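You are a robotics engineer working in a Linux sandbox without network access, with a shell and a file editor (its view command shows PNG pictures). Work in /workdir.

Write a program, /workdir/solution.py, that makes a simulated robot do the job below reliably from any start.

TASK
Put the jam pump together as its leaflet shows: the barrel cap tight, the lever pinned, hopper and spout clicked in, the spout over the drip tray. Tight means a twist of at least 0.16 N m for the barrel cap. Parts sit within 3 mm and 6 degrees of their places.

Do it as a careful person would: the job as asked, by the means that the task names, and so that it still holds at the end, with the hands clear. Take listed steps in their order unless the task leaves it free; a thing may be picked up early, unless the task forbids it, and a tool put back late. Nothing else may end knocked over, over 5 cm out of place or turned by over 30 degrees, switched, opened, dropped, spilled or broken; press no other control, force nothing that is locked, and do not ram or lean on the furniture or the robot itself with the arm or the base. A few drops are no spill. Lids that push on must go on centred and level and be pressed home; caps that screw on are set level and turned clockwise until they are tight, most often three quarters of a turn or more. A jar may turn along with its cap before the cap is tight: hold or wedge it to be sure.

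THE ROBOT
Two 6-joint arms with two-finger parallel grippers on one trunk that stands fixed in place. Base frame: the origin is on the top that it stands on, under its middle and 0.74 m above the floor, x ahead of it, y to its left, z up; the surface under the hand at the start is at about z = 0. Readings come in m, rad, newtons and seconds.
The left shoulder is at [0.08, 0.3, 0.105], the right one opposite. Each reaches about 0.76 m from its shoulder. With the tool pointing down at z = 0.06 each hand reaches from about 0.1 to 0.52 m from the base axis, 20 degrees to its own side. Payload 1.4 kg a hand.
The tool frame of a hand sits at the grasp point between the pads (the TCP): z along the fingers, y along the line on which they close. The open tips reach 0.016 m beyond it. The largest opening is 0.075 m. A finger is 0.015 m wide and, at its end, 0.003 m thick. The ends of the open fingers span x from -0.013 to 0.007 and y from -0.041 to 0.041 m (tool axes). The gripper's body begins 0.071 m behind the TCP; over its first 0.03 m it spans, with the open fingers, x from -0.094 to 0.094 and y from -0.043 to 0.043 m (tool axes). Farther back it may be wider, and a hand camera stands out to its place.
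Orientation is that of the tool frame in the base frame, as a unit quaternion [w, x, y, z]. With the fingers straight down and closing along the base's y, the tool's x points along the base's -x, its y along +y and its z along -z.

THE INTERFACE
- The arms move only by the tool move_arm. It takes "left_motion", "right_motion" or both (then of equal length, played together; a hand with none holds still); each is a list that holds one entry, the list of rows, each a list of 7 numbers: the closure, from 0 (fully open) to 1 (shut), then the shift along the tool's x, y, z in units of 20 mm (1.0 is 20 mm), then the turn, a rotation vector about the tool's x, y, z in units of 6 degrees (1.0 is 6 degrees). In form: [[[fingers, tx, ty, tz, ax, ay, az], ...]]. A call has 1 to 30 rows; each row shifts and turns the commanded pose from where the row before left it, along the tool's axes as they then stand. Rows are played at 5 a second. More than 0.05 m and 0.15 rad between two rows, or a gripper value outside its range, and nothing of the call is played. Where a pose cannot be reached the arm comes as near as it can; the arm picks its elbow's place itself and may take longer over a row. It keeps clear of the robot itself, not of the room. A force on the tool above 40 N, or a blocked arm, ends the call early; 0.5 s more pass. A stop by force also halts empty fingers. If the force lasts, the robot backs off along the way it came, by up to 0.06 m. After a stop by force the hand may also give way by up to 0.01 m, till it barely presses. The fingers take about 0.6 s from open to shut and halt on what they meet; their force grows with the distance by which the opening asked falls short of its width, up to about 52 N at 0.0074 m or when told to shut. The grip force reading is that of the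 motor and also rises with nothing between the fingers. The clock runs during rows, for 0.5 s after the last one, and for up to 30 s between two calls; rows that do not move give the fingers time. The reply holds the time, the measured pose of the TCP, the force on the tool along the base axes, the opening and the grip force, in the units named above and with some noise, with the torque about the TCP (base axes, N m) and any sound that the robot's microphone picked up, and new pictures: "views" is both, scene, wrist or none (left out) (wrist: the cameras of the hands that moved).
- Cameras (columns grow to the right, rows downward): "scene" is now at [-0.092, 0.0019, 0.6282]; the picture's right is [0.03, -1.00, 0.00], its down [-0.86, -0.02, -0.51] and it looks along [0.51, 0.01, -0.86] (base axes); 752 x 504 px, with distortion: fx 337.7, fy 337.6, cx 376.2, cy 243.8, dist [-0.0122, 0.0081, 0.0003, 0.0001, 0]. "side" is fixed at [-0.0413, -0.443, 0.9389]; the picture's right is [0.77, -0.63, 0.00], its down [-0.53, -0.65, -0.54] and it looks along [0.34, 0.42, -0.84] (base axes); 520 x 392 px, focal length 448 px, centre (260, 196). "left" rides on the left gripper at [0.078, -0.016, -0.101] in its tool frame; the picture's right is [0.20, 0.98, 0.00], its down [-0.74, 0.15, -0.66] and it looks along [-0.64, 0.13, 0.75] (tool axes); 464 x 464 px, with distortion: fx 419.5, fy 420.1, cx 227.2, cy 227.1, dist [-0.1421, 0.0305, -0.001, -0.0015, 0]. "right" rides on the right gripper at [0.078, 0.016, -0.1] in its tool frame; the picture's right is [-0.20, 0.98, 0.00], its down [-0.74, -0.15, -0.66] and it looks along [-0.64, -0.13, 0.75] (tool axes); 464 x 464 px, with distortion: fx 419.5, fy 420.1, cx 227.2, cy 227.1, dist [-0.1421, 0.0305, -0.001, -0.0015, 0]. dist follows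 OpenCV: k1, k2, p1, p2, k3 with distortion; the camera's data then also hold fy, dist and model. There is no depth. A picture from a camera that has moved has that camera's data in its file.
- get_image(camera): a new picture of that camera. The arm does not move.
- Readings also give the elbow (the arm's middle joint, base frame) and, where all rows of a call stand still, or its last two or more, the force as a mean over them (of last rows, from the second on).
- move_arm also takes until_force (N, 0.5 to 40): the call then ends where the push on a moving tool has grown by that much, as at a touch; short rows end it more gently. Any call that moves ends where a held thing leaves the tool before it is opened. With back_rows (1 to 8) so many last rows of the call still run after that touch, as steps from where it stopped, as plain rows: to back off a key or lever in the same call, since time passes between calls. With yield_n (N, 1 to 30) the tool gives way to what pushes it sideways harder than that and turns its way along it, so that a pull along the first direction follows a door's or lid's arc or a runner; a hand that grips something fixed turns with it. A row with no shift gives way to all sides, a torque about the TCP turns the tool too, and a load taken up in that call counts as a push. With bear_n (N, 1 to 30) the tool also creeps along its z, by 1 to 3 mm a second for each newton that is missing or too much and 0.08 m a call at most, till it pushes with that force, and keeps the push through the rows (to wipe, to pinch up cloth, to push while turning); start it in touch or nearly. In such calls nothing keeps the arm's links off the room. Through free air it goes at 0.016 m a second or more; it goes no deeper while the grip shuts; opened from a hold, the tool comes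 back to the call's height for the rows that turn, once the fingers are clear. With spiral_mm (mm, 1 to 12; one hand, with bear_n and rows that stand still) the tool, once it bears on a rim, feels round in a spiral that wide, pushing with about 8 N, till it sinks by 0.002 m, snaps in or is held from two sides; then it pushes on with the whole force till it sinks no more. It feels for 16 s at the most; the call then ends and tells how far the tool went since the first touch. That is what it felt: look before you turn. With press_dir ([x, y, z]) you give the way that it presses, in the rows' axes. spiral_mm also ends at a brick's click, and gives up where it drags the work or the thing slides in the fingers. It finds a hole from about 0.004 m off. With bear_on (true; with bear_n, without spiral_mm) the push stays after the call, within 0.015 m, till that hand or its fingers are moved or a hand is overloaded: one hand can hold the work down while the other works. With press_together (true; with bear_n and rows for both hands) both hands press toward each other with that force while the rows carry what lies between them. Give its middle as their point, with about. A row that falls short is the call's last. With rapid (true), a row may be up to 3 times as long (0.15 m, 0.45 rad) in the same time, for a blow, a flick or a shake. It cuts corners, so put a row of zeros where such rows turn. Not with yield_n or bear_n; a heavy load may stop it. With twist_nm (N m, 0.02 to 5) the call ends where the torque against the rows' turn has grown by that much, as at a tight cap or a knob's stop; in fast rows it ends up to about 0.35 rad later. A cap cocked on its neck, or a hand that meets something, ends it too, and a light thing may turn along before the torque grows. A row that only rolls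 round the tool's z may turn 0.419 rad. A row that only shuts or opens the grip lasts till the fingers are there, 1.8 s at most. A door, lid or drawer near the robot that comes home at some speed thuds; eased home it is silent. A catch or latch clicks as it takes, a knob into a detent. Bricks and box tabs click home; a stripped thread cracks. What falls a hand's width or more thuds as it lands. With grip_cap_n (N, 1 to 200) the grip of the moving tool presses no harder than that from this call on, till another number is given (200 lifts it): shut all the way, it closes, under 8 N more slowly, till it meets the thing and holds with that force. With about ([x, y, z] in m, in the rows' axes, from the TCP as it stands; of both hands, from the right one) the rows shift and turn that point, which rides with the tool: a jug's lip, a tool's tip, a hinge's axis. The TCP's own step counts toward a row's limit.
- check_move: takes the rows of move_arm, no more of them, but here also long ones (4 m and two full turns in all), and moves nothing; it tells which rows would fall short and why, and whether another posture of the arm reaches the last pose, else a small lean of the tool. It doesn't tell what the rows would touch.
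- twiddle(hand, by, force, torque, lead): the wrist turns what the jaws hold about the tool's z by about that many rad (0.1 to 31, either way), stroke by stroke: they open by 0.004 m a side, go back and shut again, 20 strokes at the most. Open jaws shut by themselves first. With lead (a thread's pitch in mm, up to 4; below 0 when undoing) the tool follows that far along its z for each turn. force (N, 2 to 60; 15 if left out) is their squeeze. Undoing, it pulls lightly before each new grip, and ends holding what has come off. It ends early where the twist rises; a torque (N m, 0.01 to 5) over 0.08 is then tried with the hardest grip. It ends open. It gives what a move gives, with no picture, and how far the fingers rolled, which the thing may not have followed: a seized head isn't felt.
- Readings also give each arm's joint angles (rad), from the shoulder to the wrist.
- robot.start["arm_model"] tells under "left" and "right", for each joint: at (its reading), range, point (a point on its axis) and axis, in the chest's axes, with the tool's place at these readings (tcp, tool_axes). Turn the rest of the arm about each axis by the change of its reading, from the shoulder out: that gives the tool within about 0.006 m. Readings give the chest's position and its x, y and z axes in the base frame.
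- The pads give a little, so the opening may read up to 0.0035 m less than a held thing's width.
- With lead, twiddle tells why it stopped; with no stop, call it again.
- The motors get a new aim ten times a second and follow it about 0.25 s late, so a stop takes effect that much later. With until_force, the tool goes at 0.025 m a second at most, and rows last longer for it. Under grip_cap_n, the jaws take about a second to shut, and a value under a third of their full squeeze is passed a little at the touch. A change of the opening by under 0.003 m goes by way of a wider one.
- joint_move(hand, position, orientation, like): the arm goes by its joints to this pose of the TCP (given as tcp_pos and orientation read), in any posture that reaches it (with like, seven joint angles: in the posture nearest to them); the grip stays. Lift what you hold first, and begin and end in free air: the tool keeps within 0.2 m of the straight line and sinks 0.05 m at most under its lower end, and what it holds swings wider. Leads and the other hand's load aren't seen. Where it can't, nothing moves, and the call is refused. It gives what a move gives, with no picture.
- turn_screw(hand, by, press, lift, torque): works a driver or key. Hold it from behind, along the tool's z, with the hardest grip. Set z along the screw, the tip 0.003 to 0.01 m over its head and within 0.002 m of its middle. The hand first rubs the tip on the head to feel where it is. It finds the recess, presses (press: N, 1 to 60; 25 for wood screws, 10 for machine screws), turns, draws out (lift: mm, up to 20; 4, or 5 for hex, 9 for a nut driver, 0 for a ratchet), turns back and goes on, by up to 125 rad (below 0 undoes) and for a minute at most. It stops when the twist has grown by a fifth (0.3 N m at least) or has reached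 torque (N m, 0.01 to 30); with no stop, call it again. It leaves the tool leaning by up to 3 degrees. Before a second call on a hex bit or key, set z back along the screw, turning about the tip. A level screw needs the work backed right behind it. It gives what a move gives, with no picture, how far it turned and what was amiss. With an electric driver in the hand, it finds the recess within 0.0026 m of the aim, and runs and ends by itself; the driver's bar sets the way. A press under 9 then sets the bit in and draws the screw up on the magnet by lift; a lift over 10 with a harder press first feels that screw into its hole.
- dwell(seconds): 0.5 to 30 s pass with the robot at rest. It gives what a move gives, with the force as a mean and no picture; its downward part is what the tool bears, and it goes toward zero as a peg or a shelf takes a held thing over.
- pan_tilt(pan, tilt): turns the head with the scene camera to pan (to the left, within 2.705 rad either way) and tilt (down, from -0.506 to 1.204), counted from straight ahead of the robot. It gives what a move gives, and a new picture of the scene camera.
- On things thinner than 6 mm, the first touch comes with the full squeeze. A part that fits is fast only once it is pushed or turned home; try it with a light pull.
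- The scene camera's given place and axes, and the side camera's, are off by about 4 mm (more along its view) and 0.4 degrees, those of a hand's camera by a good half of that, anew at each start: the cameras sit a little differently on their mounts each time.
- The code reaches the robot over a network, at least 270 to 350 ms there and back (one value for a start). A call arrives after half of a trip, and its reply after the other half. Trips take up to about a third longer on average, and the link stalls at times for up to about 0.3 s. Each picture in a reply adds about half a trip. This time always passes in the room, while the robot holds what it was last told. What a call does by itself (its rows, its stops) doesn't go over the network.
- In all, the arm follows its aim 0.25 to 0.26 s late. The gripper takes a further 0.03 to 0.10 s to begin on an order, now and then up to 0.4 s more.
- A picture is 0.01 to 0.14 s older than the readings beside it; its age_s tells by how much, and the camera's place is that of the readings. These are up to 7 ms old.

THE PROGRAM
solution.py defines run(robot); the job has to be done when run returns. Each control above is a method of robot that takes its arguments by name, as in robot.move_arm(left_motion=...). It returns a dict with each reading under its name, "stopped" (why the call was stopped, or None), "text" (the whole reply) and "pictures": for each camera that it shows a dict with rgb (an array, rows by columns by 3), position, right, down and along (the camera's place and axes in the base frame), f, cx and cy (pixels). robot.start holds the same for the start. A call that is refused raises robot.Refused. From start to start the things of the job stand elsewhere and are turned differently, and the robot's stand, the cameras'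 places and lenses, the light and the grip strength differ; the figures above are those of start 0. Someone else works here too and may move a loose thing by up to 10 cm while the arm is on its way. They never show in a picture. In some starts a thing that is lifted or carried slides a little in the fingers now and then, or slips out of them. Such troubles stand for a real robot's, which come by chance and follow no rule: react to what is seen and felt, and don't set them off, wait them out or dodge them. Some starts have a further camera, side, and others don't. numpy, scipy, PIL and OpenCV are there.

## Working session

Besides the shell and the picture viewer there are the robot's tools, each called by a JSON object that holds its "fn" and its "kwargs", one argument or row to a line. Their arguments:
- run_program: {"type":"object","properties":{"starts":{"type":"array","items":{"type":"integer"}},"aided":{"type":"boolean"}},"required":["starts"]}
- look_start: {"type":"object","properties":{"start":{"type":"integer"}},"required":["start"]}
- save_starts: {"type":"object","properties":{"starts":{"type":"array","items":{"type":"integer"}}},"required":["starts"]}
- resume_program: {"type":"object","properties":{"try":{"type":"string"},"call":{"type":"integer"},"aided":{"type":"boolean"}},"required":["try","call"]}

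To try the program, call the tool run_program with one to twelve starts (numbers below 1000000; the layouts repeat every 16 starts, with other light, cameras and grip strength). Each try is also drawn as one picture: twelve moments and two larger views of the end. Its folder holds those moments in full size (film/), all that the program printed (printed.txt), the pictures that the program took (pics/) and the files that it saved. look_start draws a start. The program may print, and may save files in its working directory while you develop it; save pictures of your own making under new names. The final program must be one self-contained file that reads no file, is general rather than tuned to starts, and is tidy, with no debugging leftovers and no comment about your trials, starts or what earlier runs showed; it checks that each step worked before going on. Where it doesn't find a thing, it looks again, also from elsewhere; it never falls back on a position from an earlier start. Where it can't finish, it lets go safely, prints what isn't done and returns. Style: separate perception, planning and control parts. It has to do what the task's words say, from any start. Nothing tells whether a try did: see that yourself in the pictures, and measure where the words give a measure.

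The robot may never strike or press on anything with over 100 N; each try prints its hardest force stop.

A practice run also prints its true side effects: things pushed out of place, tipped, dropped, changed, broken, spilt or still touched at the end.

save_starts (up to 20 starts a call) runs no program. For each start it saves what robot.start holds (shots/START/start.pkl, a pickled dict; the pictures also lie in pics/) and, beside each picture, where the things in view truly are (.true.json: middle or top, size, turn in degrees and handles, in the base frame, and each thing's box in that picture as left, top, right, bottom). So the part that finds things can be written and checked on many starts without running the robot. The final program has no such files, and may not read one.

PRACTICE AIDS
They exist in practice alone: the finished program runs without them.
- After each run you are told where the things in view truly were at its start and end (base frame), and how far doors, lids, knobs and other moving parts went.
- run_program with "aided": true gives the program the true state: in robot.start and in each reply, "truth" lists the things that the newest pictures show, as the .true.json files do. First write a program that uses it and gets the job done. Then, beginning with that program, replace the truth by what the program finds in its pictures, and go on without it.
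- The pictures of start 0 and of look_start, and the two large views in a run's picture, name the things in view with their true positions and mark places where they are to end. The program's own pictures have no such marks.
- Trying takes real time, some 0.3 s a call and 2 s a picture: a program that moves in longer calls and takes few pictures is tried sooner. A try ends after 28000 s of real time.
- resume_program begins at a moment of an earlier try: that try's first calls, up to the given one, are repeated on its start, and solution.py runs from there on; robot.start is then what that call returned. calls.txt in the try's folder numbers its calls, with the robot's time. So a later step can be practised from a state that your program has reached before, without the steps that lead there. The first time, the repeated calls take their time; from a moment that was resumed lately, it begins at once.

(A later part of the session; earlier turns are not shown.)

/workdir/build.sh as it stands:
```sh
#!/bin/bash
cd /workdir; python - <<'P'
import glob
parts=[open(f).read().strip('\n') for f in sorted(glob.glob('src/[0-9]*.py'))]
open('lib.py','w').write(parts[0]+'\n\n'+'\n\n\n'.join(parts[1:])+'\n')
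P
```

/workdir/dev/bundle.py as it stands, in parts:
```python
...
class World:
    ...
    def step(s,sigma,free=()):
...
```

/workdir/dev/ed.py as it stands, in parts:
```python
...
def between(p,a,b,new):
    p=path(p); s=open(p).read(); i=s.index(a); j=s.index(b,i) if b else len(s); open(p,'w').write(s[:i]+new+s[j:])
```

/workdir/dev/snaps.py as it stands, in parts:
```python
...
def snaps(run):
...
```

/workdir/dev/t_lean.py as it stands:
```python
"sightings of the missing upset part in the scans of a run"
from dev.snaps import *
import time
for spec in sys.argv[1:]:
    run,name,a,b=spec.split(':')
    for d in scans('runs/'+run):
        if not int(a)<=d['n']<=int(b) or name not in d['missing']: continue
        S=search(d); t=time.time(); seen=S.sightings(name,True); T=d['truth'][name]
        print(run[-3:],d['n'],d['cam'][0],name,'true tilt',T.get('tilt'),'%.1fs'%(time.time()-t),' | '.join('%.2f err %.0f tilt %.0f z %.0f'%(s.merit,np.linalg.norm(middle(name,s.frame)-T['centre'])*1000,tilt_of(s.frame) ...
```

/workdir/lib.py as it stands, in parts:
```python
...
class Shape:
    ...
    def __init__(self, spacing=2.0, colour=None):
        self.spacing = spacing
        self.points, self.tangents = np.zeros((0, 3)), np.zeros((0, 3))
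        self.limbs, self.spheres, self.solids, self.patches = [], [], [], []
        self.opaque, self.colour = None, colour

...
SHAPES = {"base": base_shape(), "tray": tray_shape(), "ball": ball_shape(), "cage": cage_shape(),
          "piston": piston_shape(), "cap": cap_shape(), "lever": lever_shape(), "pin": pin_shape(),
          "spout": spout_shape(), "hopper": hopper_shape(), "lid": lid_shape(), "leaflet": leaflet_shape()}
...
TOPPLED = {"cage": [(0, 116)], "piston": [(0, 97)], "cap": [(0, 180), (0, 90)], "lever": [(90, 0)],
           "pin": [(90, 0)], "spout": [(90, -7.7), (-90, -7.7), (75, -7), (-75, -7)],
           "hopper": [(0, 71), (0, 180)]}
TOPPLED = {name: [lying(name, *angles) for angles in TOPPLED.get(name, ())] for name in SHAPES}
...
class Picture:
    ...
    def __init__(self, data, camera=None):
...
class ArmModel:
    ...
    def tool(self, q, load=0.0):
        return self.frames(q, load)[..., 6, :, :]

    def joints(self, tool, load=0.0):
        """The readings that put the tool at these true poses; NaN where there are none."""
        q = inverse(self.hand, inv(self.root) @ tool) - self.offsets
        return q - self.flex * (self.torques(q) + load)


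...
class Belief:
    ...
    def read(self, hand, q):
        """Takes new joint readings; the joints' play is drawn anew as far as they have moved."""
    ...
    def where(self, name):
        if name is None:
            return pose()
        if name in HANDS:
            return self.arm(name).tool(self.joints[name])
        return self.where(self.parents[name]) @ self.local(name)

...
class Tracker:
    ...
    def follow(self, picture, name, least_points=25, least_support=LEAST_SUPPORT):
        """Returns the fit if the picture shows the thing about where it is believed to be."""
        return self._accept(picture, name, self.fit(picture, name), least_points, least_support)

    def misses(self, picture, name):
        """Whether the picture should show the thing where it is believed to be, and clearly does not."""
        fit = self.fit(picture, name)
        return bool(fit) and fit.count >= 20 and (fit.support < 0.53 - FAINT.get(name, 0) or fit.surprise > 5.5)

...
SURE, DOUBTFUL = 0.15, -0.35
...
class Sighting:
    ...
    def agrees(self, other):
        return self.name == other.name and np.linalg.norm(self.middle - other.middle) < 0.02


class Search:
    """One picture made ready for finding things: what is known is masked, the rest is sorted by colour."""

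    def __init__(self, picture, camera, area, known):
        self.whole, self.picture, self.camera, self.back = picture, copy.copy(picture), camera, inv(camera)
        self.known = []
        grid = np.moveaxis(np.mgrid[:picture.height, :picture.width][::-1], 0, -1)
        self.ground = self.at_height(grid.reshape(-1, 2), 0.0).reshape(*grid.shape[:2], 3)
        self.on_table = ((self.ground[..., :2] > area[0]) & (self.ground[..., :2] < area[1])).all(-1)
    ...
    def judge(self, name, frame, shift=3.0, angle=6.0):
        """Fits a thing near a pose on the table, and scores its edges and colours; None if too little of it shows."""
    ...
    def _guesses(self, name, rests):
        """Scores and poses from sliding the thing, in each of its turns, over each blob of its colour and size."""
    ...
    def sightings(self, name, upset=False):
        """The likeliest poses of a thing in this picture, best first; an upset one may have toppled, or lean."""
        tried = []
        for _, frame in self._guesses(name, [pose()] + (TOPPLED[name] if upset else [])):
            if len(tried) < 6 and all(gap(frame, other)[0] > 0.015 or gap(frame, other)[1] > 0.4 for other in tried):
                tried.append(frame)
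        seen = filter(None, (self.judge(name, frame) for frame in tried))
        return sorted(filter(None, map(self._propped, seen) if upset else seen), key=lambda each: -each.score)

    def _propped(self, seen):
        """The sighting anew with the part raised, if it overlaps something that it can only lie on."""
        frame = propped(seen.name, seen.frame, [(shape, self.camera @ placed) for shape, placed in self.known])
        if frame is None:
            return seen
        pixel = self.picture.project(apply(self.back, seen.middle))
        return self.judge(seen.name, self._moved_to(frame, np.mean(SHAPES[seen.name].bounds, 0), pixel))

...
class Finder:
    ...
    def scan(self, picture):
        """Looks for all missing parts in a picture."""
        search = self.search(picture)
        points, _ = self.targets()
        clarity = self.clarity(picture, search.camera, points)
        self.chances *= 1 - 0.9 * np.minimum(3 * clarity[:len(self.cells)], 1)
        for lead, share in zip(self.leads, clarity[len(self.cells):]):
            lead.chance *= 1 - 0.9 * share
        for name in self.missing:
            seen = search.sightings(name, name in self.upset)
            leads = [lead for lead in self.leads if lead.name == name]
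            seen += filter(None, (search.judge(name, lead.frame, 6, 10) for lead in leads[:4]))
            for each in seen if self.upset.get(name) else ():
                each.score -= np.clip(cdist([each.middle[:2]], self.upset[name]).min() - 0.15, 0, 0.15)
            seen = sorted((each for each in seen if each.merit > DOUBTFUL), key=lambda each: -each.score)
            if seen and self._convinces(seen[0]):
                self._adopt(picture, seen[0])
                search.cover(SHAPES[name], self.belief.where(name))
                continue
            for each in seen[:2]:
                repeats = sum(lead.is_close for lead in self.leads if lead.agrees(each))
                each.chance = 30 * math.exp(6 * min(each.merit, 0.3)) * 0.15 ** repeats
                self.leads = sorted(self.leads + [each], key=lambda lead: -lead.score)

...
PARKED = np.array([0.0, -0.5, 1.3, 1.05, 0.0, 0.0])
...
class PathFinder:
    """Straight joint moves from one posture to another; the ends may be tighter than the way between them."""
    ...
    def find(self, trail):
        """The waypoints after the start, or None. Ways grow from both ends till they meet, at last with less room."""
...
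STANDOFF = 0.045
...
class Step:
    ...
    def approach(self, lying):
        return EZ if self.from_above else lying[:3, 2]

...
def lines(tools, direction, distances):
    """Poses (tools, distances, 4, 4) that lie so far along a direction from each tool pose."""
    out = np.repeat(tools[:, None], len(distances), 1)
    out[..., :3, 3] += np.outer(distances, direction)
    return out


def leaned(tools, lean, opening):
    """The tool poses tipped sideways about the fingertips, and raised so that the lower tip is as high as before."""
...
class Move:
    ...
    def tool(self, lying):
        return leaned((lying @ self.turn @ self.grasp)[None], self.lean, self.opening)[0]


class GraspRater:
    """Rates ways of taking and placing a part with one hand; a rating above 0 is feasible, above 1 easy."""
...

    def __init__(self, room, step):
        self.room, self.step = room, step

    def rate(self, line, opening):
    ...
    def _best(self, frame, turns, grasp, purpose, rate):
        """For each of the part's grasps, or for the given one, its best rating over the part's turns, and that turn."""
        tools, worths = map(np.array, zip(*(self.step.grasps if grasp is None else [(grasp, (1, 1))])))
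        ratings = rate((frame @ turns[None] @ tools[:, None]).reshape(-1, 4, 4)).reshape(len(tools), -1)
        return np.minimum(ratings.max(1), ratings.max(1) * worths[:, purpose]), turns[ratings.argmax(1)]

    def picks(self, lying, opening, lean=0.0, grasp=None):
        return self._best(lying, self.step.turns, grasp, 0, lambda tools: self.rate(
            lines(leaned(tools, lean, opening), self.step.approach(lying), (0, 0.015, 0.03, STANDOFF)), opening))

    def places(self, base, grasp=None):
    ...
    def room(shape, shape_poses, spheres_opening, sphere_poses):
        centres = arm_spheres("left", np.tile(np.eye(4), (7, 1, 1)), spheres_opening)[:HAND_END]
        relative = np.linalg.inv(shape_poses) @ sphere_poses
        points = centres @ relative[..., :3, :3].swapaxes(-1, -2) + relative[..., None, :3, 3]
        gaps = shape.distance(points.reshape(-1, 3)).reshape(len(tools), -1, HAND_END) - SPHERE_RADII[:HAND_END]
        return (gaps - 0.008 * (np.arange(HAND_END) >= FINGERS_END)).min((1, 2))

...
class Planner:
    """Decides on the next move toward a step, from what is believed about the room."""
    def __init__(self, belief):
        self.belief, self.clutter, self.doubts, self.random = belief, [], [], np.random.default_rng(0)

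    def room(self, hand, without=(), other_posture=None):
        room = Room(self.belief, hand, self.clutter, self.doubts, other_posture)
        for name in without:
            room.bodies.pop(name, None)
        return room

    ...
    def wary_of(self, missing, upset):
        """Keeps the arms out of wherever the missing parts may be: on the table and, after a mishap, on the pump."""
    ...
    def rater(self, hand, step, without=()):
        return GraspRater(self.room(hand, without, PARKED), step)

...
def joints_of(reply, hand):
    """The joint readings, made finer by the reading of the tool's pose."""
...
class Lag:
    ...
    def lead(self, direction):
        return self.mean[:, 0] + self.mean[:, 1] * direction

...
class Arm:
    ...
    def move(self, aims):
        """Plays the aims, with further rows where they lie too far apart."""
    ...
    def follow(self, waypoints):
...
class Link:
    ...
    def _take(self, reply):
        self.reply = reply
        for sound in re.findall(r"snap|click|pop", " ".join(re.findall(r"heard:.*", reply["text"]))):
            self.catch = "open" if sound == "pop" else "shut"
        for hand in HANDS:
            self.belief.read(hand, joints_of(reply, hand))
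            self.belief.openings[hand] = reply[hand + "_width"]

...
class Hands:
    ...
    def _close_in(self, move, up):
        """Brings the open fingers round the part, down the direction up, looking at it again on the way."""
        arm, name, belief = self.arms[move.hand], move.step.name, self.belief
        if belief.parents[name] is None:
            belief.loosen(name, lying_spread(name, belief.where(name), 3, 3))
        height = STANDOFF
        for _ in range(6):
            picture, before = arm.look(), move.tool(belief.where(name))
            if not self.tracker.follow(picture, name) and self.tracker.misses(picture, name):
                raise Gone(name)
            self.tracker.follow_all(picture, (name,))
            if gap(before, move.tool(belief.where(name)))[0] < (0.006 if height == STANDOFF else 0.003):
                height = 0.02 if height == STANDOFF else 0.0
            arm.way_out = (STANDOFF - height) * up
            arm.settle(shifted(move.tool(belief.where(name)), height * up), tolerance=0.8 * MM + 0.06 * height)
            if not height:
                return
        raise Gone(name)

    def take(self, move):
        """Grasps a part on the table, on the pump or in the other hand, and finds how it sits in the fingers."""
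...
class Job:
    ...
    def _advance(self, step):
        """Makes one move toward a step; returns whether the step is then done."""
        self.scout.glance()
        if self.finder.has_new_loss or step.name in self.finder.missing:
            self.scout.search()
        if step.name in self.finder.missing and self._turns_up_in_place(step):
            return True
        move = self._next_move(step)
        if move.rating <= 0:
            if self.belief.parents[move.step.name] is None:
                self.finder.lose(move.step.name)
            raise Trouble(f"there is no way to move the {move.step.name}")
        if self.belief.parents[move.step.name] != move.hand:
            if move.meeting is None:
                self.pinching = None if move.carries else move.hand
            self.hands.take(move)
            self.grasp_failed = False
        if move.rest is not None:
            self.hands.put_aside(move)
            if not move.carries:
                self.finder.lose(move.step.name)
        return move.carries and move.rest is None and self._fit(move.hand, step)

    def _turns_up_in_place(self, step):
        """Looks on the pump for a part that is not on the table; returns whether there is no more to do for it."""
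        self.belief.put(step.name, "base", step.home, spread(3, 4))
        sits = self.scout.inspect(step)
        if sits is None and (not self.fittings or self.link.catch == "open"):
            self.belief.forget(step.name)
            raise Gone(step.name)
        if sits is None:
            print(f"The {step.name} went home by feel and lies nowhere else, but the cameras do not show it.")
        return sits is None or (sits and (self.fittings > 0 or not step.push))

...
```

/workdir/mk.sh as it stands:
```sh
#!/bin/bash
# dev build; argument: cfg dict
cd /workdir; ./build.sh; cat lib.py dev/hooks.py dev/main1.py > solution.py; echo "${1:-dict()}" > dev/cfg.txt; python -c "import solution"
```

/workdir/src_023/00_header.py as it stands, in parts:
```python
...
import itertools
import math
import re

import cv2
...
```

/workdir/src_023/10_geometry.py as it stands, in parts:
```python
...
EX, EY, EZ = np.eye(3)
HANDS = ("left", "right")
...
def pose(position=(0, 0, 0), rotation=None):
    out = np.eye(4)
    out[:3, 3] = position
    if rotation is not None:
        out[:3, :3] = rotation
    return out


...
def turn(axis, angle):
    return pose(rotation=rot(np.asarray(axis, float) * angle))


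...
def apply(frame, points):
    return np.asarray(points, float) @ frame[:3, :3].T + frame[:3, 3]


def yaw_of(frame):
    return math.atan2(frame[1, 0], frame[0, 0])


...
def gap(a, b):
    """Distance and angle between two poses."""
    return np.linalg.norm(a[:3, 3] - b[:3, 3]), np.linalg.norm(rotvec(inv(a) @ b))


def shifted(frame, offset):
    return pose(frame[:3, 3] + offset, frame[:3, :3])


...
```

```bash
cd /workdir && cat > tmp/e.py <<'EOF'
from dev.ed import *
sub('60_','''            if not self.tracker.follow(picture, name) and self.tracker.misses(picture, name):''',
'''            if not self.tracker.follow(picture, name) and height == STANDOFF and self.tracker.misses(picture, name):''')
sub('60_','''            self.hands.take(move)
            self.grasp_failed = False
''','''            self._take(move)
''')
sub('60_','''            if move.meeting is None:
                self.pinching = None if move.carries else move.hand
            self._take(move)
''','''            self._take(move)
''')
sub('60_','''    def _turns_up_in_place(self, step):''','''    def _take(self, move):
        """Grasps a part; the grasp counts as failed till it has worked."""
        if move.meeting is None:
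            self.pinching = None if move.carries else move.hand
        self.planner.failures[move.hand].append(move.tool(self.belief.where(move.step.name)))
        self.hands.take(move)
        self.planner.failures[move.hand].pop()
        self.grasp_failed = False

    def _turns_up_in_place(self, step):''')
sub('44_','''    def __init__(self, room, step):
        self.room, self.step = room, step
''','''    def __init__(self, room, step, failures=()):
        self.room, self.step, self.failures = room, step, failures
''')
sub('44_','''        return self._best(lying, self.step.turns, grasp, 0, lambda tools: self.rate(
            lines(leaned(tools, lean, opening), self.step.approach(lying), (0, 0.015, 0.03, STANDOFF)), opening))
''','''        """Grasps of a part that lies so; one that has failed there more than once counts for less."""
        def rate(tools):
            line = lines(leaned(tools, lean, opening), self.step.approach(lying), (0, 0.015, 0.03, STANDOFF))
            failed = sum((np.linalg.norm(tools[:, :3, 3] - tool[:3, 3], axis=1) < 0.012)
                         & (np.abs(tools[:, :3, 1] @ tool[:3, 1]) > 0.9) for tool in self.failures)
            return self.rate(line, opening) * 0.4 ** np.maximum(failed - 1, 0)

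        return self._best(lying, self.step.turns, grasp, 0, rate)
''')
sub('44_','''        self.belief, self.clutter, self.doubts, self.random = belief, [], [], np.random.default_rng(0)
''','''        self.belief, self.clutter, self.doubts, self.random = belief, [], [], np.random.default_rng(0)
        self.failures = {hand: [] for hand in HANDS}  # the tool poses at which a part could not be taken
''')
sub('44_','''GraspRater(self.room(hand, without, PARKED), step)''','''GraspRater(self.room(hand, without, PARKED), step, self.failures[hand])''')
between('36_','''        tried = []
''','''    def _propped(self''','''        rests, tried = [pose()] + (TOPPLED[name] if upset else []), []
        for _, frame in self._guesses(name, rests):
            if len(tried) < 6 and all(gap(frame, other)[0] > 0.015 or gap(frame, other)[1] > 0.4 for other in tried):
                tried.append(frame)
        seen = list(filter(None, (self.judge(name, frame) for frame in tried)))
        if seen and name == "lever":
            seen += filter(None, (self.judge(name, frame) for frame in max(seen, key=SCORE).twins(rests)))
        return sorted(filter(None, map(self._propped, seen) if upset else seen), key=SCORE, reverse=True)

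''')
sub('36_','''        return self.name == other.name and np.linalg.norm(self.middle - other.middle) < 0.02
''','''        return self.name == other.name and np.linalg.norm(self.middle - other.middle) < 0.02

    def twins(self, rests):
        """The poses along the same line, on each side and either way round, that a long thing may be taken for."""
        frames = [turn(EZ, yaw_of(self.frame) + flip) @ rest for rest in rests for flip in (0, math.pi)]
        middle = np.mean(SHAPES[self.name].bounds, 0)
        return [shifted(frame, (self.middle - apply(frame, middle)) * (1, 1, 0)) for frame in frames]


SCORE = operator.attrgetter("score")
''')
sub('36_','''if each.merit > DOUBTFUL), key=lambda each: -each.score)''','''if each.merit > DOUBTFUL), key=SCORE, reverse=True)''')
sub('36_','''key=lambda lead: -lead.score)''','''key=SCORE, reverse=True)''')
sub('00_','import math\n','import math\nimport operator\n')
EOF
./py tmp/e.py && ./build.sh && cat src/00_header.py && grep -n "def yaw_of" -A3 src/10_geometry.py && ./py dev/t_lean.py 023_start126:lever:396:410 023_start120:lever:390:396 022_start105:lever:590:645
```

```text
"""Assembles the jam pump as its leaflet shows."""
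import contextlib
import copy
import dataclasses
import functools
import itertools
import math
import operator
import re

import cv2
import numpy as np
from scipy import ndimage
from scipy.optimize import linprog
from scipy.spatial.distance import cdist
from scipy.spatial.transform import Rotation

59:def yaw_of(frame):
60-    return math.atan2(frame[1, 0], frame[0, 0])
61-
62-
126 399 s lever true tilt 90 2.7s 
126 400 s lever true tilt 90 0.6s 
126 401 s lever true tilt 90 0.0s 
126 405 l lever true tilt 90 2.6s 0.35 err 6 tilt 89 z 13 | 0.17 err 2 tilt 91 z 7 | 0.15 err 3 tilt 91 z 7
120 390 s lever true tilt 90 2.4s -0.29 err 580 tilt 0 z 9 | -0.30 err 583 tilt 0 z 9 | -0.32 err 598 tilt 0 z 9
120 391 s lever true tilt 90 3.4s 0.45 err 10 tilt 90 z 6 | 0.44 err 9 tilt 90 z 7 | 0.23 err 9 tilt 90 z 10
120 392 s lever true tilt 90 2.4s 0.36 err 9 tilt 87 z 6 | 0.36 err 10 tilt 87 z 6 | 0.23 err 39 tilt 93 z 23
120 395 r lever true tilt 90 2.6s 0.26 err 3 tilt 89 z 7 | -0.03 err 7 tilt 96 z 4 | -0.04 err 7 tilt 96 z 3
105 592 l lever true tilt 7 3.8s 0.47 err 2 tilt 5 z 15 | 0.12 err 2 tilt 6 z 16 | 0.07 err 6 tilt 3 z 12
105 605 s lever true tilt 7 5.7s 0.22 err 2 tilt 4 z 15 | 0.10 err 8 tilt 103 z 10 | 0.10 err 3 tilt 7 z 18
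105 606 s lever true tilt 7 0.3s 
105 607 s lever true tilt 7 3.5s 0.19 err 2 tilt 5 z 15 | 0.19 err 2 tilt 5 z 15 | 0.12 err 4 tilt 7 z 19
105 610 l lever true tilt 7 4.7s 0.31 err 2 tilt 7 z 15 | 0.31 err 2 tilt 7 z 15 | 0.11 err 6 tilt 6 z 12
105 620 s lever true tilt 7 4.6s 0.18 err 2 tilt 4 z 15 | 0.10 err 8 tilt 103 z 10 | 0.09 err 4 tilt 8 z 19
105 621 s lever true tilt 7 0.3s 
105 622 s lever true tilt 7 2.7s 0.20 err 2 tilt 5 z 15 | 0.20 err 2 tilt 5 z 15 | 0.15 err 4 tilt 8 z 19
105 625 l lever true tilt 7 3.6s 0.38 err 2 tilt 7 z 15 | 0.38 err 2 tilt 7 z 15 | 0.21 err 4 tilt 7 z 14
105 639 s lever true tilt 7 4.3s 0.17 err 2 tilt 5 z 15 | 0.12 err 3 tilt 6 z 17 | 0.10 err 8 tilt 103 z 9
105 640 s lever true tilt 7 0.3s 
105 641 s lever true tilt 7 3.5s 0.18 err 2 tilt 5 z 15 | 0.14 err 4 tilt 8 z 19 | 0.13 err 4 tilt 8 z 19
105 644 l lever true tilt 7 3.2s 0.39 err 2 tilt 7 z 15 | 0.13 err 6 tilt 5 z 11 | 0.11 err 6 tilt 4 z 11
```

```bash
cd /workdir && pkill -f dev/snap.py; sleep 1; pkill -f dev/snap.py; ps aux | grep "snap" | grep -v grep | cut -c1-150; UPTO=64 timeout 400 ./py dev/snap.py 023_start125 | tail -1; cat > tmp/t_trail.py <<'EOF'
from dev.snaps import *
import time
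S=list(snaps('023_start125')); n,h,stack,b,_,T=S[-1]; print(n,h,{k:T[k]['centre'] for k in('spout','ball','base') if k in T})
R={n:r for n,k,a,r in read('023_start125')}
trail=[PARKED]+[joints_of(R[k],'right') for k in range(56,62)]
P=Planner(b)
with P.wary_of(['spout','ball'],{}):
  for tr in (trail,trail,trail,[],[],[]):
    t=time.time(); w=PathFinder(P.room('right'),b.joints['right'],PARKED,.075,None,P.random).find(tr); print(len(tr),w and len(w),'%.1f'%(time.time()-t))
print(np.array(trail+[b.joints['right']]))
EOF
./py tmp/t_trail.py
```

```text
agent    13383  0.0  0.0   7696  3308 ?        S    23:46   0:00 timeout 1500 ./py dev/snap.py 023_start126
023_start125 63 64
63 right {'spout': [-0.045, 0.483, 0.021], 'ball': [0.281, 0.426, 0.008], 'base': [0.25, 0.161, 0.083]}
7 5 3.2
7 5 2.5
7 4 3.1
0 None 3.4
0 None 3.6
0 4 2.5
[[ 0.  -0.5  1.3  1.1  0.   0. ]
 [ 0.7  0.1  1.7  0.9  0.  -1.3]
 [ 0.7  0.1  1.7  0.9  0.  -1.3]
 [ 0.9 -0.1  1.1  1.1  0.2 -1. ]
 [ 2.3 -0.3  1.3  1.2  0.9 -1.2]
 [ 2.7 -0.4  1.5  1.1  0.6 -1. ]
 [ 2.5 -0.3  1.6  1.   0.3 -1.2]
 [ 2.5  0.1  1.9  1.2  0.5 -1. ]]
```

```bash
cd /workdir && for i in 1 2 3 4 5; do pkill -f dev/snap.py; sleep 0.5; done; ps aux | grep "snap" | grep -v grep | wc -l; ./mk.sh && cat dev/cfg.txt && rm -rf src_024 && cp -r src src_024 && awk 'length>120' src/*.py; ./py -c "import solution"
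```

```text
0
dict()
```

{"fn": "run_program", "kwargs": {
  "starts": [128,131,136,139,141,142,129,132,133,134,135,137],
  "aided": true
}}

```text
start 128: the program ran to its end; ended at 1195 s after 641 calls; force stops 0; side effects: none; picture: runs/024_start128/film.png
truly, at the start (base frame, m): jam pump base middle [0.371, 0.003, 0.083], turned -85.0 degrees; drip tray middle [0.195, 0.117, 0.009], turned -170.0 degrees; valve ball middle [0.475, 0.181, 0.008], turned -167.0 degrees; valve cage middle [0.21, 0.344, 0.015], turned 125.0 degrees; pump piston middle [0.183, 0.005, 0.04], turned -113.0 degrees; pump lever middle [0.462, -0.309, 0.009], turned 100.0 degrees; hinge pin middle [0.274, -0.15, 0.01], turned -84.0 degrees; hopper lid middle [0.386, 0.327, 0.017], turned -109.0 degrees; barrel cap middle [0.253, -0.271, 0.009], turned 104.0 degrees; filling spout middle [0.123, 0.206, 0.021], turned -39.0 degrees; jam hopper middle [0.348, 0.186, 0.052], turned -81.0 degrees; sliding lid middle [0.364, 0.446, 0.014], turned -90.0 degrees; sliding lid middle [0.264, 0.446, 0.014], turned -90.0 degrees; sliding lid middle [0.364, 0.542, 0.014], turned -90.0 degrees; sliding lid middle [0.264, 0.542, 0.014], turned -90.0 degrees; leaflet middle [0.629, 0.02, 0.133], turned -90.0 degrees
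truly, at the end (base frame, m): jam pump base middle [0.371, 0.003, 0.083], turned -85.0 degrees; drip tray middle [0.306, 0.011, 0.02], turned 95.0 degrees; valve cage middle [0.419, 0.06, 0.093], turned 146.0 degrees; pump piston middle [0.38, -0.048, 0.1], turned -139.0 degrees; pump lever middle [0.385, -0.047, 0.149], turned -85.0 degrees; hinge pin middle [0.456, -0.05, 0.149], turned 9.0 degrees; hopper lid middle [0.419, 0.059, 0.192], turned -134.0 degrees; barrel cap middle [0.38, -0.048, 0.108], turned 167.0 degrees; filling spout middle [0.334, 0.013, 0.083], turned -83.0 degrees; jam hopper middle [0.42, 0.06, 0.13], turned -90.0 degrees
Trying again: the lever is not home.
The jam pump is put together.

start 131: the program ran to its end; ended at 1146 s after 625 calls; force stops 0; side effects: none; picture: runs/024_start131/film.png
truly, at the start (base frame, m): jam pump base middle [0.366, 0.115, 0.083], turned -87.0 degrees; drip tray middle [0.105, 0.12, 0.009], turned 85.0 degrees; valve ball middle [0.188, 0.1, 0.008], turned 78.0 degrees; valve cage middle [0.227, 0.203, 0.015], turned 3.0 degrees; pump piston middle [0.181, -0.129, 0.04], turned -157.0 degrees; pump lever middle [0.428, -0.149, 0.009], turned -139.0 degrees; hinge pin middle [0.283, -0.064, 0.01], turned -86.0 degrees; hopper lid middle [0.368, 0.423, 0.017], turned 14.0 degrees; barrel cap middle [0.317, -0.246, 0.009], turned 104.0 degrees; filling spout middle [0.151, 0.292, 0.021], turned -35.0 degrees; jam hopper middle [0.433, 0.291, 0.052], turned 161.0 degrees; sliding lid middle [0.364, 0.546, 0.014], turned -90.0 degrees; leaflet middle [0.629, 0.12, 0.133], turned -90.0 degrees; sliding lid middle [0.264, 0.546, 0.014], turned -90.0 degrees; sliding lid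 middle [0.364, 0.642, 0.014], turned -90.0 degrees; sliding lid middle [0.264, 0.642, 0.014], turned -90.0 degrees
truly, at the end (base frame, m): jam pump base middle [0.366, 0.115, 0.083], turned -87.0 degrees; drip tray middle [0.301, 0.125, 0.02], turned 93.0 degrees; valve ball middle [0.417, 0.17, 0.068], turned 114.0 degrees; valve cage middle [0.418, 0.17, 0.093], turned -27.0 degrees; pump piston middle [0.373, 0.064, 0.1], turned -125.0 degrees; pump lever middle [0.377, 0.061, 0.149], turned -85.0 degrees; hinge pin middle [0.449, 0.058, 0.149], turned 18.0 degrees; hopper lid middle [0.418, 0.17, 0.192], turned -28.0 degrees; barrel cap middle [0.373, 0.064, 0.108], turned 137.0 degrees; filling spout middle [0.329, 0.127, 0.083], turned -87.0 degrees; jam hopper middle [0.417, 0.17, 0.13], turned 150.0 degrees
The jam pump is put together.

start 136: the program ran to its end; ended at 1156 s after 596 calls; force stops 0; side effects: none; picture: runs/024_start136/film.png
truly, at the start (base frame, m): jam pump base middle [0.329, -0.317, 0.083], turned -88.0 degrees; drip tray middle [0.171, -0.277, 0.009], turned -95.0 degrees; valve ball middle [0.166, 0.026, 0.008], turned 34.0 degrees; valve cage middle [0.146, -0.114, 0.015], turned -170.0 degrees; pump piston middle [0.275, -0.563, 0.04], turned -87.0 degrees; pump lever middle [0.611, -0.52, 0.009], turned 50.0 degrees; hinge pin middle [0.325, -0.555, 0.01], turned -86.0 degrees; hopper lid middle [0.318, 0.016, 0.017], turned -94.0 degrees; barrel cap middle [0.171, -0.475, 0.009], turned 39.0 degrees; filling spout middle [0.222, -0.072, 0.021], turned 18.0 degrees; jam hopper middle [0.339, -0.122, 0.052], turned -80.0 degrees; sliding lid middle [0.364, 0.242, 0.014], turned -90.0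 degrees; sliding lid middle [0.264, 0.242, 0.014], turned -90.0 degrees; sliding lid middle [0.364, 0.146, 0.014], turned -90.0 degrees; leaflet middle [0.58, -0.216, 0.133], turned -89.0 degrees; frozen cocoa dough roll middle [0.245, 0.365, 0.024], turned 50.0 degrees
truly, at the end (base frame, m): jam pump base middle [0.329, -0.317, 0.083], turned -88.0 degrees; drip tray middle [0.267, -0.305, 0.02], turned 92.0 degrees; valve cage middle [0.382, -0.264, 0.093], turned 162.0 degrees; pump piston middle [0.336, -0.369, 0.1], turned -55.0 degrees; pump lever middle [0.341, -0.369, 0.149], turned -88.0 degrees; hinge pin middle [0.412, -0.376, 0.149], turned 7.0 degrees; hopper lid middle [0.381, -0.264, 0.192], turned -137.0 degrees; barrel cap middle [0.336, -0.369, 0.108], turned 121.0 degrees; filling spout middle [0.293, -0.304, 0.083], turned -89.0 degrees; jam hopper middle [0.381, -0.263, 0.13], turned -109.0 degrees; frozen cocoa dough roll middle [0.245, 0.365, 0.024], turned 50.0 degrees; sliding lid middle [0.364, 0.242, 0.014], turned -90.0 degrees; sliding lid middle [0.264, 0.242, 0.014], turned -90.0 degrees; frozen cocoa dough roll middle [0.245, 0.435, 0.024], turned -20.0 degrees; sliding lid middle [0.364, 0.146, 0.014], turned -90.0 degrees; sliding lid middle [0.264, 0.146, 0.014], turned -90.0 degrees
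The jam pump is put together.

start 139: the program ran to its end; ended at 1679 s after 909 calls; force stops 0; side effects: none; picture: runs/024_start139/film.png
truly, at the start (base frame, m): jam pump base middle [0.354, -0.179, 0.083], turned -86.0 degrees; drip tray middle [0.155, -0.37, 0.009], turned 99.0 degrees; valve ball middle [0.486, -0.005, 0.008], turned 91.0 degrees; valve cage middle [0.107, 0.002, 0.015], turned 5.0 degrees; pump piston middle [0.226, -0.451, 0.04], turned -12.0 degrees; pump lever middle [0.409, -0.424, 0.009], turned 6.0 degrees; hinge pin middle [0.228, -0.359, 0.01], turned -102.0 degrees; hopper lid middle [0.387, 0.123, 0.017], turned -93.0 degrees; barrel cap middle [0.349, -0.393, 0.009], turned 86.0 degrees; filling spout middle [0.177, -0.124, 0.021], turned 153.0 degrees; jam hopper middle [0.395, -0.003, 0.052], turned -85.0 degrees; sliding lid middle [0.364, 0.342, 0.014], turned -90.0 degrees; sliding lid middle [0.364, 0.246, 0.014], turned -90.0 degrees; sliding lid middle [0.264, 0.342, 0.014], turned -90.0 degrees; sliding lid middle [0.264, 0.246, 0.014], turned -90.0 degrees; leaflet middle [0.612, -0.182, 0.133], turned -90.0 degrees
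truly, at the end (base frame, m): jam pump base middle [0.354, -0.179, 0.083], turned -86.0 degrees; drip tray middle [0.29, -0.171, 0.02], turned -86.0 degrees; valve ball middle [0.404, -0.124, 0.068], turned -29.0 degrees; valve cage middle [0.405, -0.124, 0.093], turned -51.0 degrees; pump piston middle [0.362, -0.231, 0.1], turned 82.0 degrees; pump lever middle [0.367, -0.23, 0.149], turned -86.0 degrees; hinge pin middle [0.437, -0.236, 0.149], turned 8.0 degrees; hopper lid middle [0.405, -0.124, 0.192], turned -149.0 degrees; barrel cap middle [0.362, -0.231, 0.108], turned 105.0 degrees; filling spout middle [0.317, -0.166, 0.083], turned -89.0 degrees; jam hopper middle [0.405, -0.124, 0.13], turned -97.0 degrees; sliding lid middle [0.264, 0.342, 0.014], turned -90.0 degrees; sliding lid middle [0.364, 0.342, 0.014], turned -90.0 degrees; sliding lid middle [0.264, 0.246, 0.014], turned -90.0 degrees; sliding lid middle [0.364, 0.246, 0.014], turned -90.0 degrees; frozen cocoa dough roll middle [0.245, 0.465, 0.024], turned 50.0 degrees
Trying again: the spout slipped out of the left hand.
Trying again: the spout is not home.
The jam pump is put together.

start 141: the program ran to its end; ended at 1398 s after 674 calls; force stops 0; side effects: none; picture: runs/024_start141/film.png
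truly, at the start (base frame, m): jam pump base middle [0.25, 0.161, 0.083], turned -94.0 degrees; drip tray middle [-0.046, 0.234, 0.009], turned -16.0 degrees; valve ball middle [0.281, 0.426, 0.008], turned 5.0 degrees; valve cage middle [0.098, 0.46, 0.015], turned 5.0 degrees; pump piston middle [0.33, -0.019, 0.04], turned 151.0 degrees; pump lever middle [-0.084, 0.069, 0.009], turned -9.0 degrees; hinge pin middle [0.092, 0.086, 0.01], turned -67.0 degrees; hopper lid middle [0.374, 0.486, 0.017], turned -46.0 degrees; barrel cap middle [0.243, -0.046, 0.009], turned -133.0 degrees; filling spout middle [-0.045, 0.483, 0.021], turned 1.0 degrees; jam hopper middle [0.225, 0.332, 0.052], turned -93.0 degrees; sliding lid middle [0.214, 0.596, 0.014], turned -90.0 degrees; sliding lid middle [0.214, 0.692, 0.014], turned -90.0 degrees; sliding lid middle [0.114, 0.596, 0.014], turned -90.0 degrees; sliding lid middle [0.114, 0.692, 0.014], turned -90.0 degrees; frozen cocoa dough roll middle [0.095, 0.815, 0.024], turned 50.0 degrees
truly, at the end (base frame, m): jam pump base middle [0.25, 0.161, 0.083], turned -94.0 degrees; drip tray middle [0.188, 0.178, 0.02], turned -94.0 degrees; valve ball middle [0.307, 0.209, 0.068], turned -27.0 degrees; valve cage middle [0.308, 0.209, 0.093], turned -29.0 degrees; pump piston middle [0.252, 0.109, 0.1], turned 163.0 degrees; pump lever middle [0.256, 0.108, 0.149], turned -93.0 degrees; hinge pin middle [0.326, 0.095, 0.149], turned 11.0 degrees; hopper lid middle [0.308, 0.209, 0.192], turned -95.0 degrees; barrel cap middle [0.252, 0.109, 0.108], turned -118.0 degrees; filling spout middle [0.215, 0.178, 0.083], turned -94.0 degrees; jam hopper middle [0.307, 0.209, 0.13], turned -157.0 degrees; leaflet middle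 [0.481, 0.171, 0.133], turned -90.0 degrees
Trying again: the tray is not where it was.
The jam pump is put together.

start 142: the program ran to its end; ended at 1241 s after 602 calls; force stops 0; side effects: none; picture: runs/024_start142/film.png
truly, at the start (base frame, m): jam pump base middle [0.351, 0.024, 0.083], turned -83.0 degrees; drip tray middle [0.138, -0.083, 0.009], turned -66.0 degrees; valve ball middle [0.349, 0.389, 0.008], turned 81.0 degrees; valve cage middle [0.536, 0.297, 0.015], turned 19.0 degrees; pump piston middle [0.363, -0.127, 0.04], turned 170.0 degrees; pump lever middle [0.489, 0.007, 0.009], turned -180.0 degrees; hinge pin middle [0.331, -0.217, 0.01], turned -75.0 degrees; hopper lid middle [0.127, 0.119, 0.017], turned 115.0 degrees; barrel cap middle [0.424, -0.301, 0.009], turned 53.0 degrees; filling spout middle [0.232, 0.256, 0.021], turned -73.0 degrees; jam hopper middle [0.393, 0.219, 0.052], turned 179.0 degrees; sliding lid middle [0.364, 0.446, 0.014], turned -90.0 degrees; sliding lid middle [0.264, 0.446, 0.014], turned -90.0 degrees; sliding lid middle [0.364, 0.542, 0.014], turned -90.0 degrees; sliding lid middle [0.264, 0.542, 0.014], turned -90.0 degrees; leaflet middle [0.614, 0.009, 0.133], turned -90.0 degrees
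truly, at the end (base frame, m): jam pump base middle [0.351, 0.025, 0.083], turned -83.0 degrees; drip tray middle [0.288, 0.03, 0.02], turned -83.0 degrees; valve cage middle [0.398, 0.082, 0.093], turned -4.0 degrees; pump piston middle [0.362, -0.027, 0.1], turned 177.0 degrees; pump lever middle [0.366, -0.026, 0.149], turned -83.0 degrees; hinge pin middle [0.438, -0.027, 0.149], turned 11.0 degrees; hopper lid middle [0.399, 0.083, 0.192], turned 122.0 degrees; barrel cap middle [0.362, -0.027, 0.108], turned 89.0 degrees; filling spout middle [0.314, 0.034, 0.083], turned -82.0 degrees; jam hopper middle [0.398, 0.083, 0.13], turned 158.0 degrees; sliding lid middle [0.364, 0.446, 0.014], turned -90.0 degrees; sliding lid middle [0.264, 0.446, 0.014], turned -90.0 degrees
The jam pump is put together.

start 129: the program ran to its end; ended at 1206 s after 604 calls; force stops 0; side effects: none; picture: runs/024_start129/film.png
truly, at the start (base frame, m): jam pump base middle [0.319, 0.053, 0.083], turned -84.0 degrees; drip tray middle [0.127, -0.05, 0.009], turned 101.0 degrees; valve ball middle [0.075, 0.047, 0.008], turned 90.0 degrees; valve cage middle [0.216, 0.415, 0.015], turned 14.0 degrees; pump piston middle [0.306, -0.161, 0.04], turned -83.0 degrees; pump lever middle [0.319, -0.263, 0.009], turned 59.0 degrees; hinge pin middle [0.206, -0.184, 0.01], turned -100.0 degrees; hopper lid middle [0.363, 0.381, 0.017], turned 173.0 degrees; barrel cap middle [0.382, -0.162, 0.009], turned 166.0 degrees; filling spout middle [0.289, 0.268, 0.021], turned -2.0 degrees; jam hopper middle [0.381, 0.231, 0.052], turned -96.0 degrees; sliding lid middle [0.314, 0.496, 0.014], turned -90.0 degrees; sliding lid middle [0.214, 0.496, 0.014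], turned -90.0 degrees; leaflet middle [0.565, 0.015, 0.133], turned -87.0 degrees; sliding lid middle [0.314, 0.592, 0.014], turned -90.0 degrees; sliding lid middle [0.214, 0.592, 0.014], turned -90.0 degrees
truly, at the end (base frame, m): jam pump base middle [0.319, 0.053, 0.083], turned -84.0 degrees; drip tray middle [0.255, 0.059, 0.02], turned -84.0 degrees; valve ball middle [0.367, 0.111, 0.068], turned 175.0 degrees; valve cage middle [0.367, 0.11, 0.093], turned -100.0 degrees; pump piston middle [0.33, 0.002, 0.1], turned -63.0 degrees; pump lever middle [0.334, 0.002, 0.149], turned -84.0 degrees; hinge pin middle [0.405, 0.001, 0.149], turned 20.0 degrees; hopper lid middle [0.367, 0.11, 0.192], turned 120.0 degrees; barrel cap middle [0.329, 0.002, 0.108], turned 169.0 degrees; filling spout middle [0.282, 0.063, 0.083], turned -84.0 degrees; jam hopper middle [0.367, 0.111, 0.13], turned -119.0 degrees
Trying again: the tray is not where it was.
The jam pump is put together.

start 132: the program ran to its end; ended at 1977 s after 528 calls; force stops 0; side effects: none; picture: runs/024_start132/film.png
truly, at the start (base frame, m): jam pump base middle [0.36, 0.02, 0.083], turned -90.0 degrees; drip tray middle [0.103, -0.054, 0.009], turned -92.0 degrees; valve ball middle [0.212, 0.084, 0.008], turned 40.0 degrees; valve cage middle [0.225, 0.342, 0.015], turned 75.0 degrees; pump piston middle [0.358, -0.135, 0.04], turned -102.0 degrees; pump lever middle [0.487, -0.081, 0.009], turned -1.0 degrees; hinge pin middle [0.195, -0.186, 0.01], turned -119.0 degrees; hopper lid middle [0.381, 0.331, 0.017], turned -164.0 degrees; barrel cap middle [0.38, -0.262, 0.009], turned 63.0 degrees; filling spout middle [0.15, 0.168, 0.021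], turned 139.0 degrees; jam hopper middle [0.462, 0.187, 0.052], turned 171.0 degrees; sliding lid middle [0.364, 0.446, 0.014], turned -90.0 degrees; sliding lid middle [0.264, 0.446, 0.014], turned -90.0 degrees; sliding lid middle [0.364, 0.542, 0.014], turned -90.0 degrees; sliding lid middle [0.264, 0.542, 0.014], turned -90.0 degrees; leaflet middle [0.629, 0.02, 0.133], turned -90.0 degrees
truly, at the end (base frame, m): jam pump base middle [0.36, 0.02, 0.083], turned -90.0 degrees; drip tray middle [0.298, 0.034, 0.02], turned -90.0 degrees; valve ball middle [0.212, 0.084, 0.008], turned 40.0 degrees; valve cage middle [0.225, 0.342, 0.015], turned 75.0 degrees; pump piston middle [0.358, -0.135, 0.04], turned -102.0 degrees; pump lever middle [0.487, -0.081, 0.009], turned -1.0 degrees; hinge pin middle [0.195, -0.186, 0.01], turned -119.0 degrees; hopper lid middle [0.381, 0.331, 0.017], turned -164.0 degrees; barrel cap middle [0.38, -0.262, 0.009], turned 63.0 degrees; filling spout middle [0.15, 0.168, 0.021], turned 139.0 degrees; jam hopper middle [0.462, 0.187, 0.052], turned 171.0 degrees
Trying again: the tray slipped out of the left hand.
Trying again: the tray is not where it was.
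Trying again: the tray is not where it was.
Trying again: the tray is not where it was.
Trying again: the tray is not where it was.
Trying again: the tray is not where it was.
Trying again: the tray is not where it was.
Trying again: the tray is not where it was.
Stopped, because the tray is not where it was. Not done: tray, ball, cage, piston, cap, lever, pin, spout, hopper, lid.

start 133: the program ran to its end; ended at 1194 s after 661 calls; force stops 0; side effects: none; picture: runs/024_start133/film.png
truly, at the start (base frame, m): jam pump base middle [0.391, -0.074, 0.083], turned -99.0 degrees; drip tray middle [0.194, -0.133, 0.009], turned -123.0 degrees; valve ball middle [0.18, 0.213, 0.008], turned -154.0 degrees; valve cage middle [0.432, 0.319, 0.015], turned 171.0 degrees; pump piston middle [0.16, -0.033, 0.04], turned 21.0 degrees; pump lever middle [0.455, -0.319, 0.009], turned 13.0 degrees; hinge pin middle [0.253, -0.252, 0.01], turned -128.0 degrees; hopper lid middle [0.179, 0.114, 0.017], turned 113.0 degrees; barrel cap middle [0.373, -0.298, 0.009], turned 170.0 degrees; filling spout middle [0.528, 0.196, 0.021], turned 70.0 degrees; jam hopper middle [0.399, 0.155, 0.052], turned 93.0 degrees; sliding lid middle [0.364, 0.346, 0.014], turned -90.0 degrees; sliding lid middle [0.264, 0.346, 0.014], turned -90.0 degrees; sliding lid middle [0.364, 0.442, 0.014], turned -90.0 degrees; sliding lid middle [0.264, 0.442, 0.014], turned -90.0 degrees; leaflet middle [0.622, -0.095, 0.133], turned -90.0 degrees
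truly, at the end (base frame, m): jam pump base middle [0.391, -0.074, 0.083], turned -99.0 degrees; drip tray middle [0.332, -0.051, 0.02], turned -99.0 degrees; valve cage middle [0.453, -0.031, 0.093], turned 117.0 degrees; pump piston middle [0.388, -0.126, 0.1], turned -33.0 degrees; pump lever middle [0.392, -0.128, 0.149], turned -98.0 degrees; hinge pin middle [0.461, -0.147, 0.149], turned -5.0 degrees; hopper lid middle [0.453, -0.031, 0.192], turned 74.0 degrees; barrel cap middle [0.388, -0.126, 0.108], turned -153.0 degrees; filling spout middle [0.358, -0.054, 0.083], turned -100.0 degrees; jam hopper middle [0.453, -0.031, 0.13], turned 51.0 degrees; sliding lid middle [0.264, 0.346, 0.014], turned -90.0 degrees; sliding lid middle [0.364, 0.346, 0.014], turned -90.0 degrees
The jam pump is put together.

start 134: the program ran to its end; ended at 1103 s after 602 calls; force stops 0; side effects: none; picture: runs/024_start134/film.png
truly, at the start (base frame, m): jam pump base middle [0.401, -0.093, 0.083], turned -80.0 degrees; drip tray middle [0.18, -0.162, 0.009], turned -137.0 degrees; valve ball middle [0.289, 0.204, 0.008], turned 51.0 degrees; valve cage middle [0.105, 0.128, 0.015], turned 84.0 degrees; pump piston middle [0.24, 0.047, 0.04], turned 71.0 degrees; pump lever middle [0.456, -0.363, 0.009], turned 12.0 degrees; hinge pin middle [0.25, -0.314, 0.01], turned -86.0 degrees; hopper lid middle [0.392, 0.221, 0.017], turned -98.0 degrees; barrel cap middle [0.281, -0.432, 0.009], turned -2.0 degrees; filling spout middle [0.144, 0.036, 0.021], turned -120.0 degrees; jam hopper middle [0.395, 0.095, 0.052], turned -94.0 degrees; sliding lid middle [0.364, 0.346, 0.014], turned -90.0 degrees; sliding lid middle [0.264, 0.346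, 0.014], turned -90.0 degrees; sliding lid middle [0.364, 0.442, 0.014], turned -90.0 degrees; sliding lid middle [0.264, 0.442, 0.014], turned -90.0 degrees; leaflet middle [0.629, -0.08, 0.133], turned -90.0 degrees
truly, at the end (base frame, m): jam pump base middle [0.402, -0.093, 0.083], turned -80.0 degrees; drip tray middle [0.338, -0.091, 0.02], turned -80.0 degrees; valve ball middle [0.446, -0.034, 0.068], turned 32.0 degrees; valve cage middle [0.446, -0.033, 0.093], turned 19.0 degrees; pump piston middle [0.416, -0.144, 0.1], turned 36.0 degrees; pump lever middle [0.419, -0.143, 0.149], turned -80.0 degrees; hinge pin middle [0.491, -0.14, 0.149], turned 13.0 degrees; hopper lid middle [0.447, -0.034, 0.192], turned -118.0 degrees; barrel cap middle [0.415, -0.144, 0.108], turned 53.0 degrees; filling spout middle [0.364, -0.085, 0.083], turned -80.0 degrees; jam hopper middle [0.446, -0.033, 0.13], turned -116.0 degrees; sliding lid middle [0.364, 0.346, 0.014], turned -90.0 degrees; sliding lid middle [0.264, 0.346, 0.014], turned -90.0 degrees; sliding lid middle [0.364, 0.442, 0.014], turned -90.0 degrees; sliding lid middle [0.264, 0.442, 0.014], turned -90.0 degrees
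The jam pump is put together.

start 135: the program ran to its end; ended at 1290 s after 654 calls; force stops 0; side effects: none; picture: runs/024_start135/film.png
truly, at the start (base frame, m): jam pump base middle [0.36, 0.02, 0.083], turned -90.0 degrees; drip tray middle [0.18, 0.039, 0.009], turned 103.0 degrees; valve ball middle [0.369, 0.309, 0.008], turned 92.0 degrees; valve cage middle [0.493, 0.105, 0.015], turned -10.0 degrees; pump piston middle [0.119, -0.096, 0.04], turned -150.0 degrees; pump lever middle [0.419, -0.23, 0.009], turned -154.0 degrees; hinge pin middle [0.31, -0.201, 0.01], turned -80.0 degrees; hopper lid middle [0.179, 0.279, 0.017], turned -99.0 degrees; barrel cap middle [0.17, -0.219, 0.009], turned -39.0 degrees; filling spout middle [0.494, 0.225, 0.021], turned 173.0 degrees; jam hopper middle [0.415, 0.197, 0.052], turned -88.0 degrees; sliding lid middle [0.364, 0.446, 0.014], turned -90.0 degrees; sliding lid middle [0.264, 0.446, 0.014], turned -90.0 degrees; sliding lid middle [0.364, 0.542, 0.014], turned -90.0 degrees; sliding lid middle [0.264, 0.542, 0.014], turned -90.0 degrees; leaflet middle [0.628, 0.042, 0.133], turned -90.0 degrees
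truly, at the end (base frame, m): jam pump base middle [0.36, 0.02, 0.083], turned -90.0 degrees; drip tray middle [0.298, 0.034, 0.02], turned 90.0 degrees; valve ball middle [0.415, 0.072, 0.068], turned 92.0 degrees; valve cage middle [0.414, 0.071, 0.093], turned -25.0 degrees; pump piston middle [0.365, -0.032, 0.1], turned -105.0 degrees; pump lever middle [0.37, -0.033, 0.149], turned -89.0 degrees; hinge pin middle [0.44, -0.041, 0.149], turned 14.0 degrees; hopper lid middle [0.415, 0.072, 0.192], turned -114.0 degrees; barrel cap middle [0.365, -0.032, 0.108], turned 35.0 degrees; filling spout middle [0.324, 0.034, 0.083], turned -91.0 degrees; jam hopper middle [0.414, 0.072, 0.13], turned -104.0 degrees
The jam pump is put together.

start 137: the program ran to its end; ended at 1167 s after 627 calls; force stops 0; side effects: none; picture: runs/024_start137/film.png
truly, at the start (base frame, m): jam pump base middle [0.374, 0.041, 0.083], turned -94.0 degrees; drip tray middle [0.176, 0.184, 0.009], turned -136.0 degrees; valve ball middle [0.447, 0.419, 0.008], turned 95.0 degrees; valve cage middle [0.162, 0.306, 0.015], turned -33.0 degrees; pump piston middle [0.403, -0.25, 0.04], turned 57.0 degrees; pump lever middle [0.163, -0.116, 0.009], turned 4.0 degrees; hinge pin middle [0.257, -0.18, 0.01], turned -121.0 degrees; hopper lid middle [0.365, 0.354, 0.017], turned -88.0 degrees; barrel cap middle [0.343, -0.137, 0.009], turned -79.0 degrees; filling spout middle [0.23, 0.002, 0.021], turned 17.0 degrees; jam hopper middle [0.382, 0.226, 0.052], turned -77.0 degrees; sliding lid middle [0.364, 0.496, 0.014], turned -90.0 degrees; sliding lid middle [0.264, 0.496, 0.014], turned -90.0 degrees; leaflet middle [0.606, 0.08, 0.133], turned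 -94.0 degrees; sliding lid middle [0.364, 0.592, 0.014], turned -90.0 degrees; sliding lid middle [0.264, 0.592, 0.014], turned -90.0 degrees
truly, at the end (base frame, m): jam pump base middle [0.374, 0.041, 0.083], turned -94.0 degrees; drip tray middle [0.312, 0.059, 0.02], turned -94.0 degrees; valve ball middle [0.431, 0.088, 0.068], turned 40.0 degrees; valve cage middle [0.432, 0.089, 0.093], turned -23.0 degrees; pump lever middle [0.38, -0.012, 0.149], turned -93.0 degrees; hinge pin middle [0.449, -0.027, 0.149], turned -1.0 degrees; hopper lid middle [0.432, 0.088, 0.192], turned -137.0 degrees; barrel cap middle [0.375, -0.011, 0.108], turned -64.0 degrees; filling spout middle [0.339, 0.058, 0.083], turned -96.0 degrees; jam hopper middle [0.432, 0.089, 0.13], turned -97.0 degrees
Trying again: the cap slipped out of the right hand.
The jam pump is put together.
```

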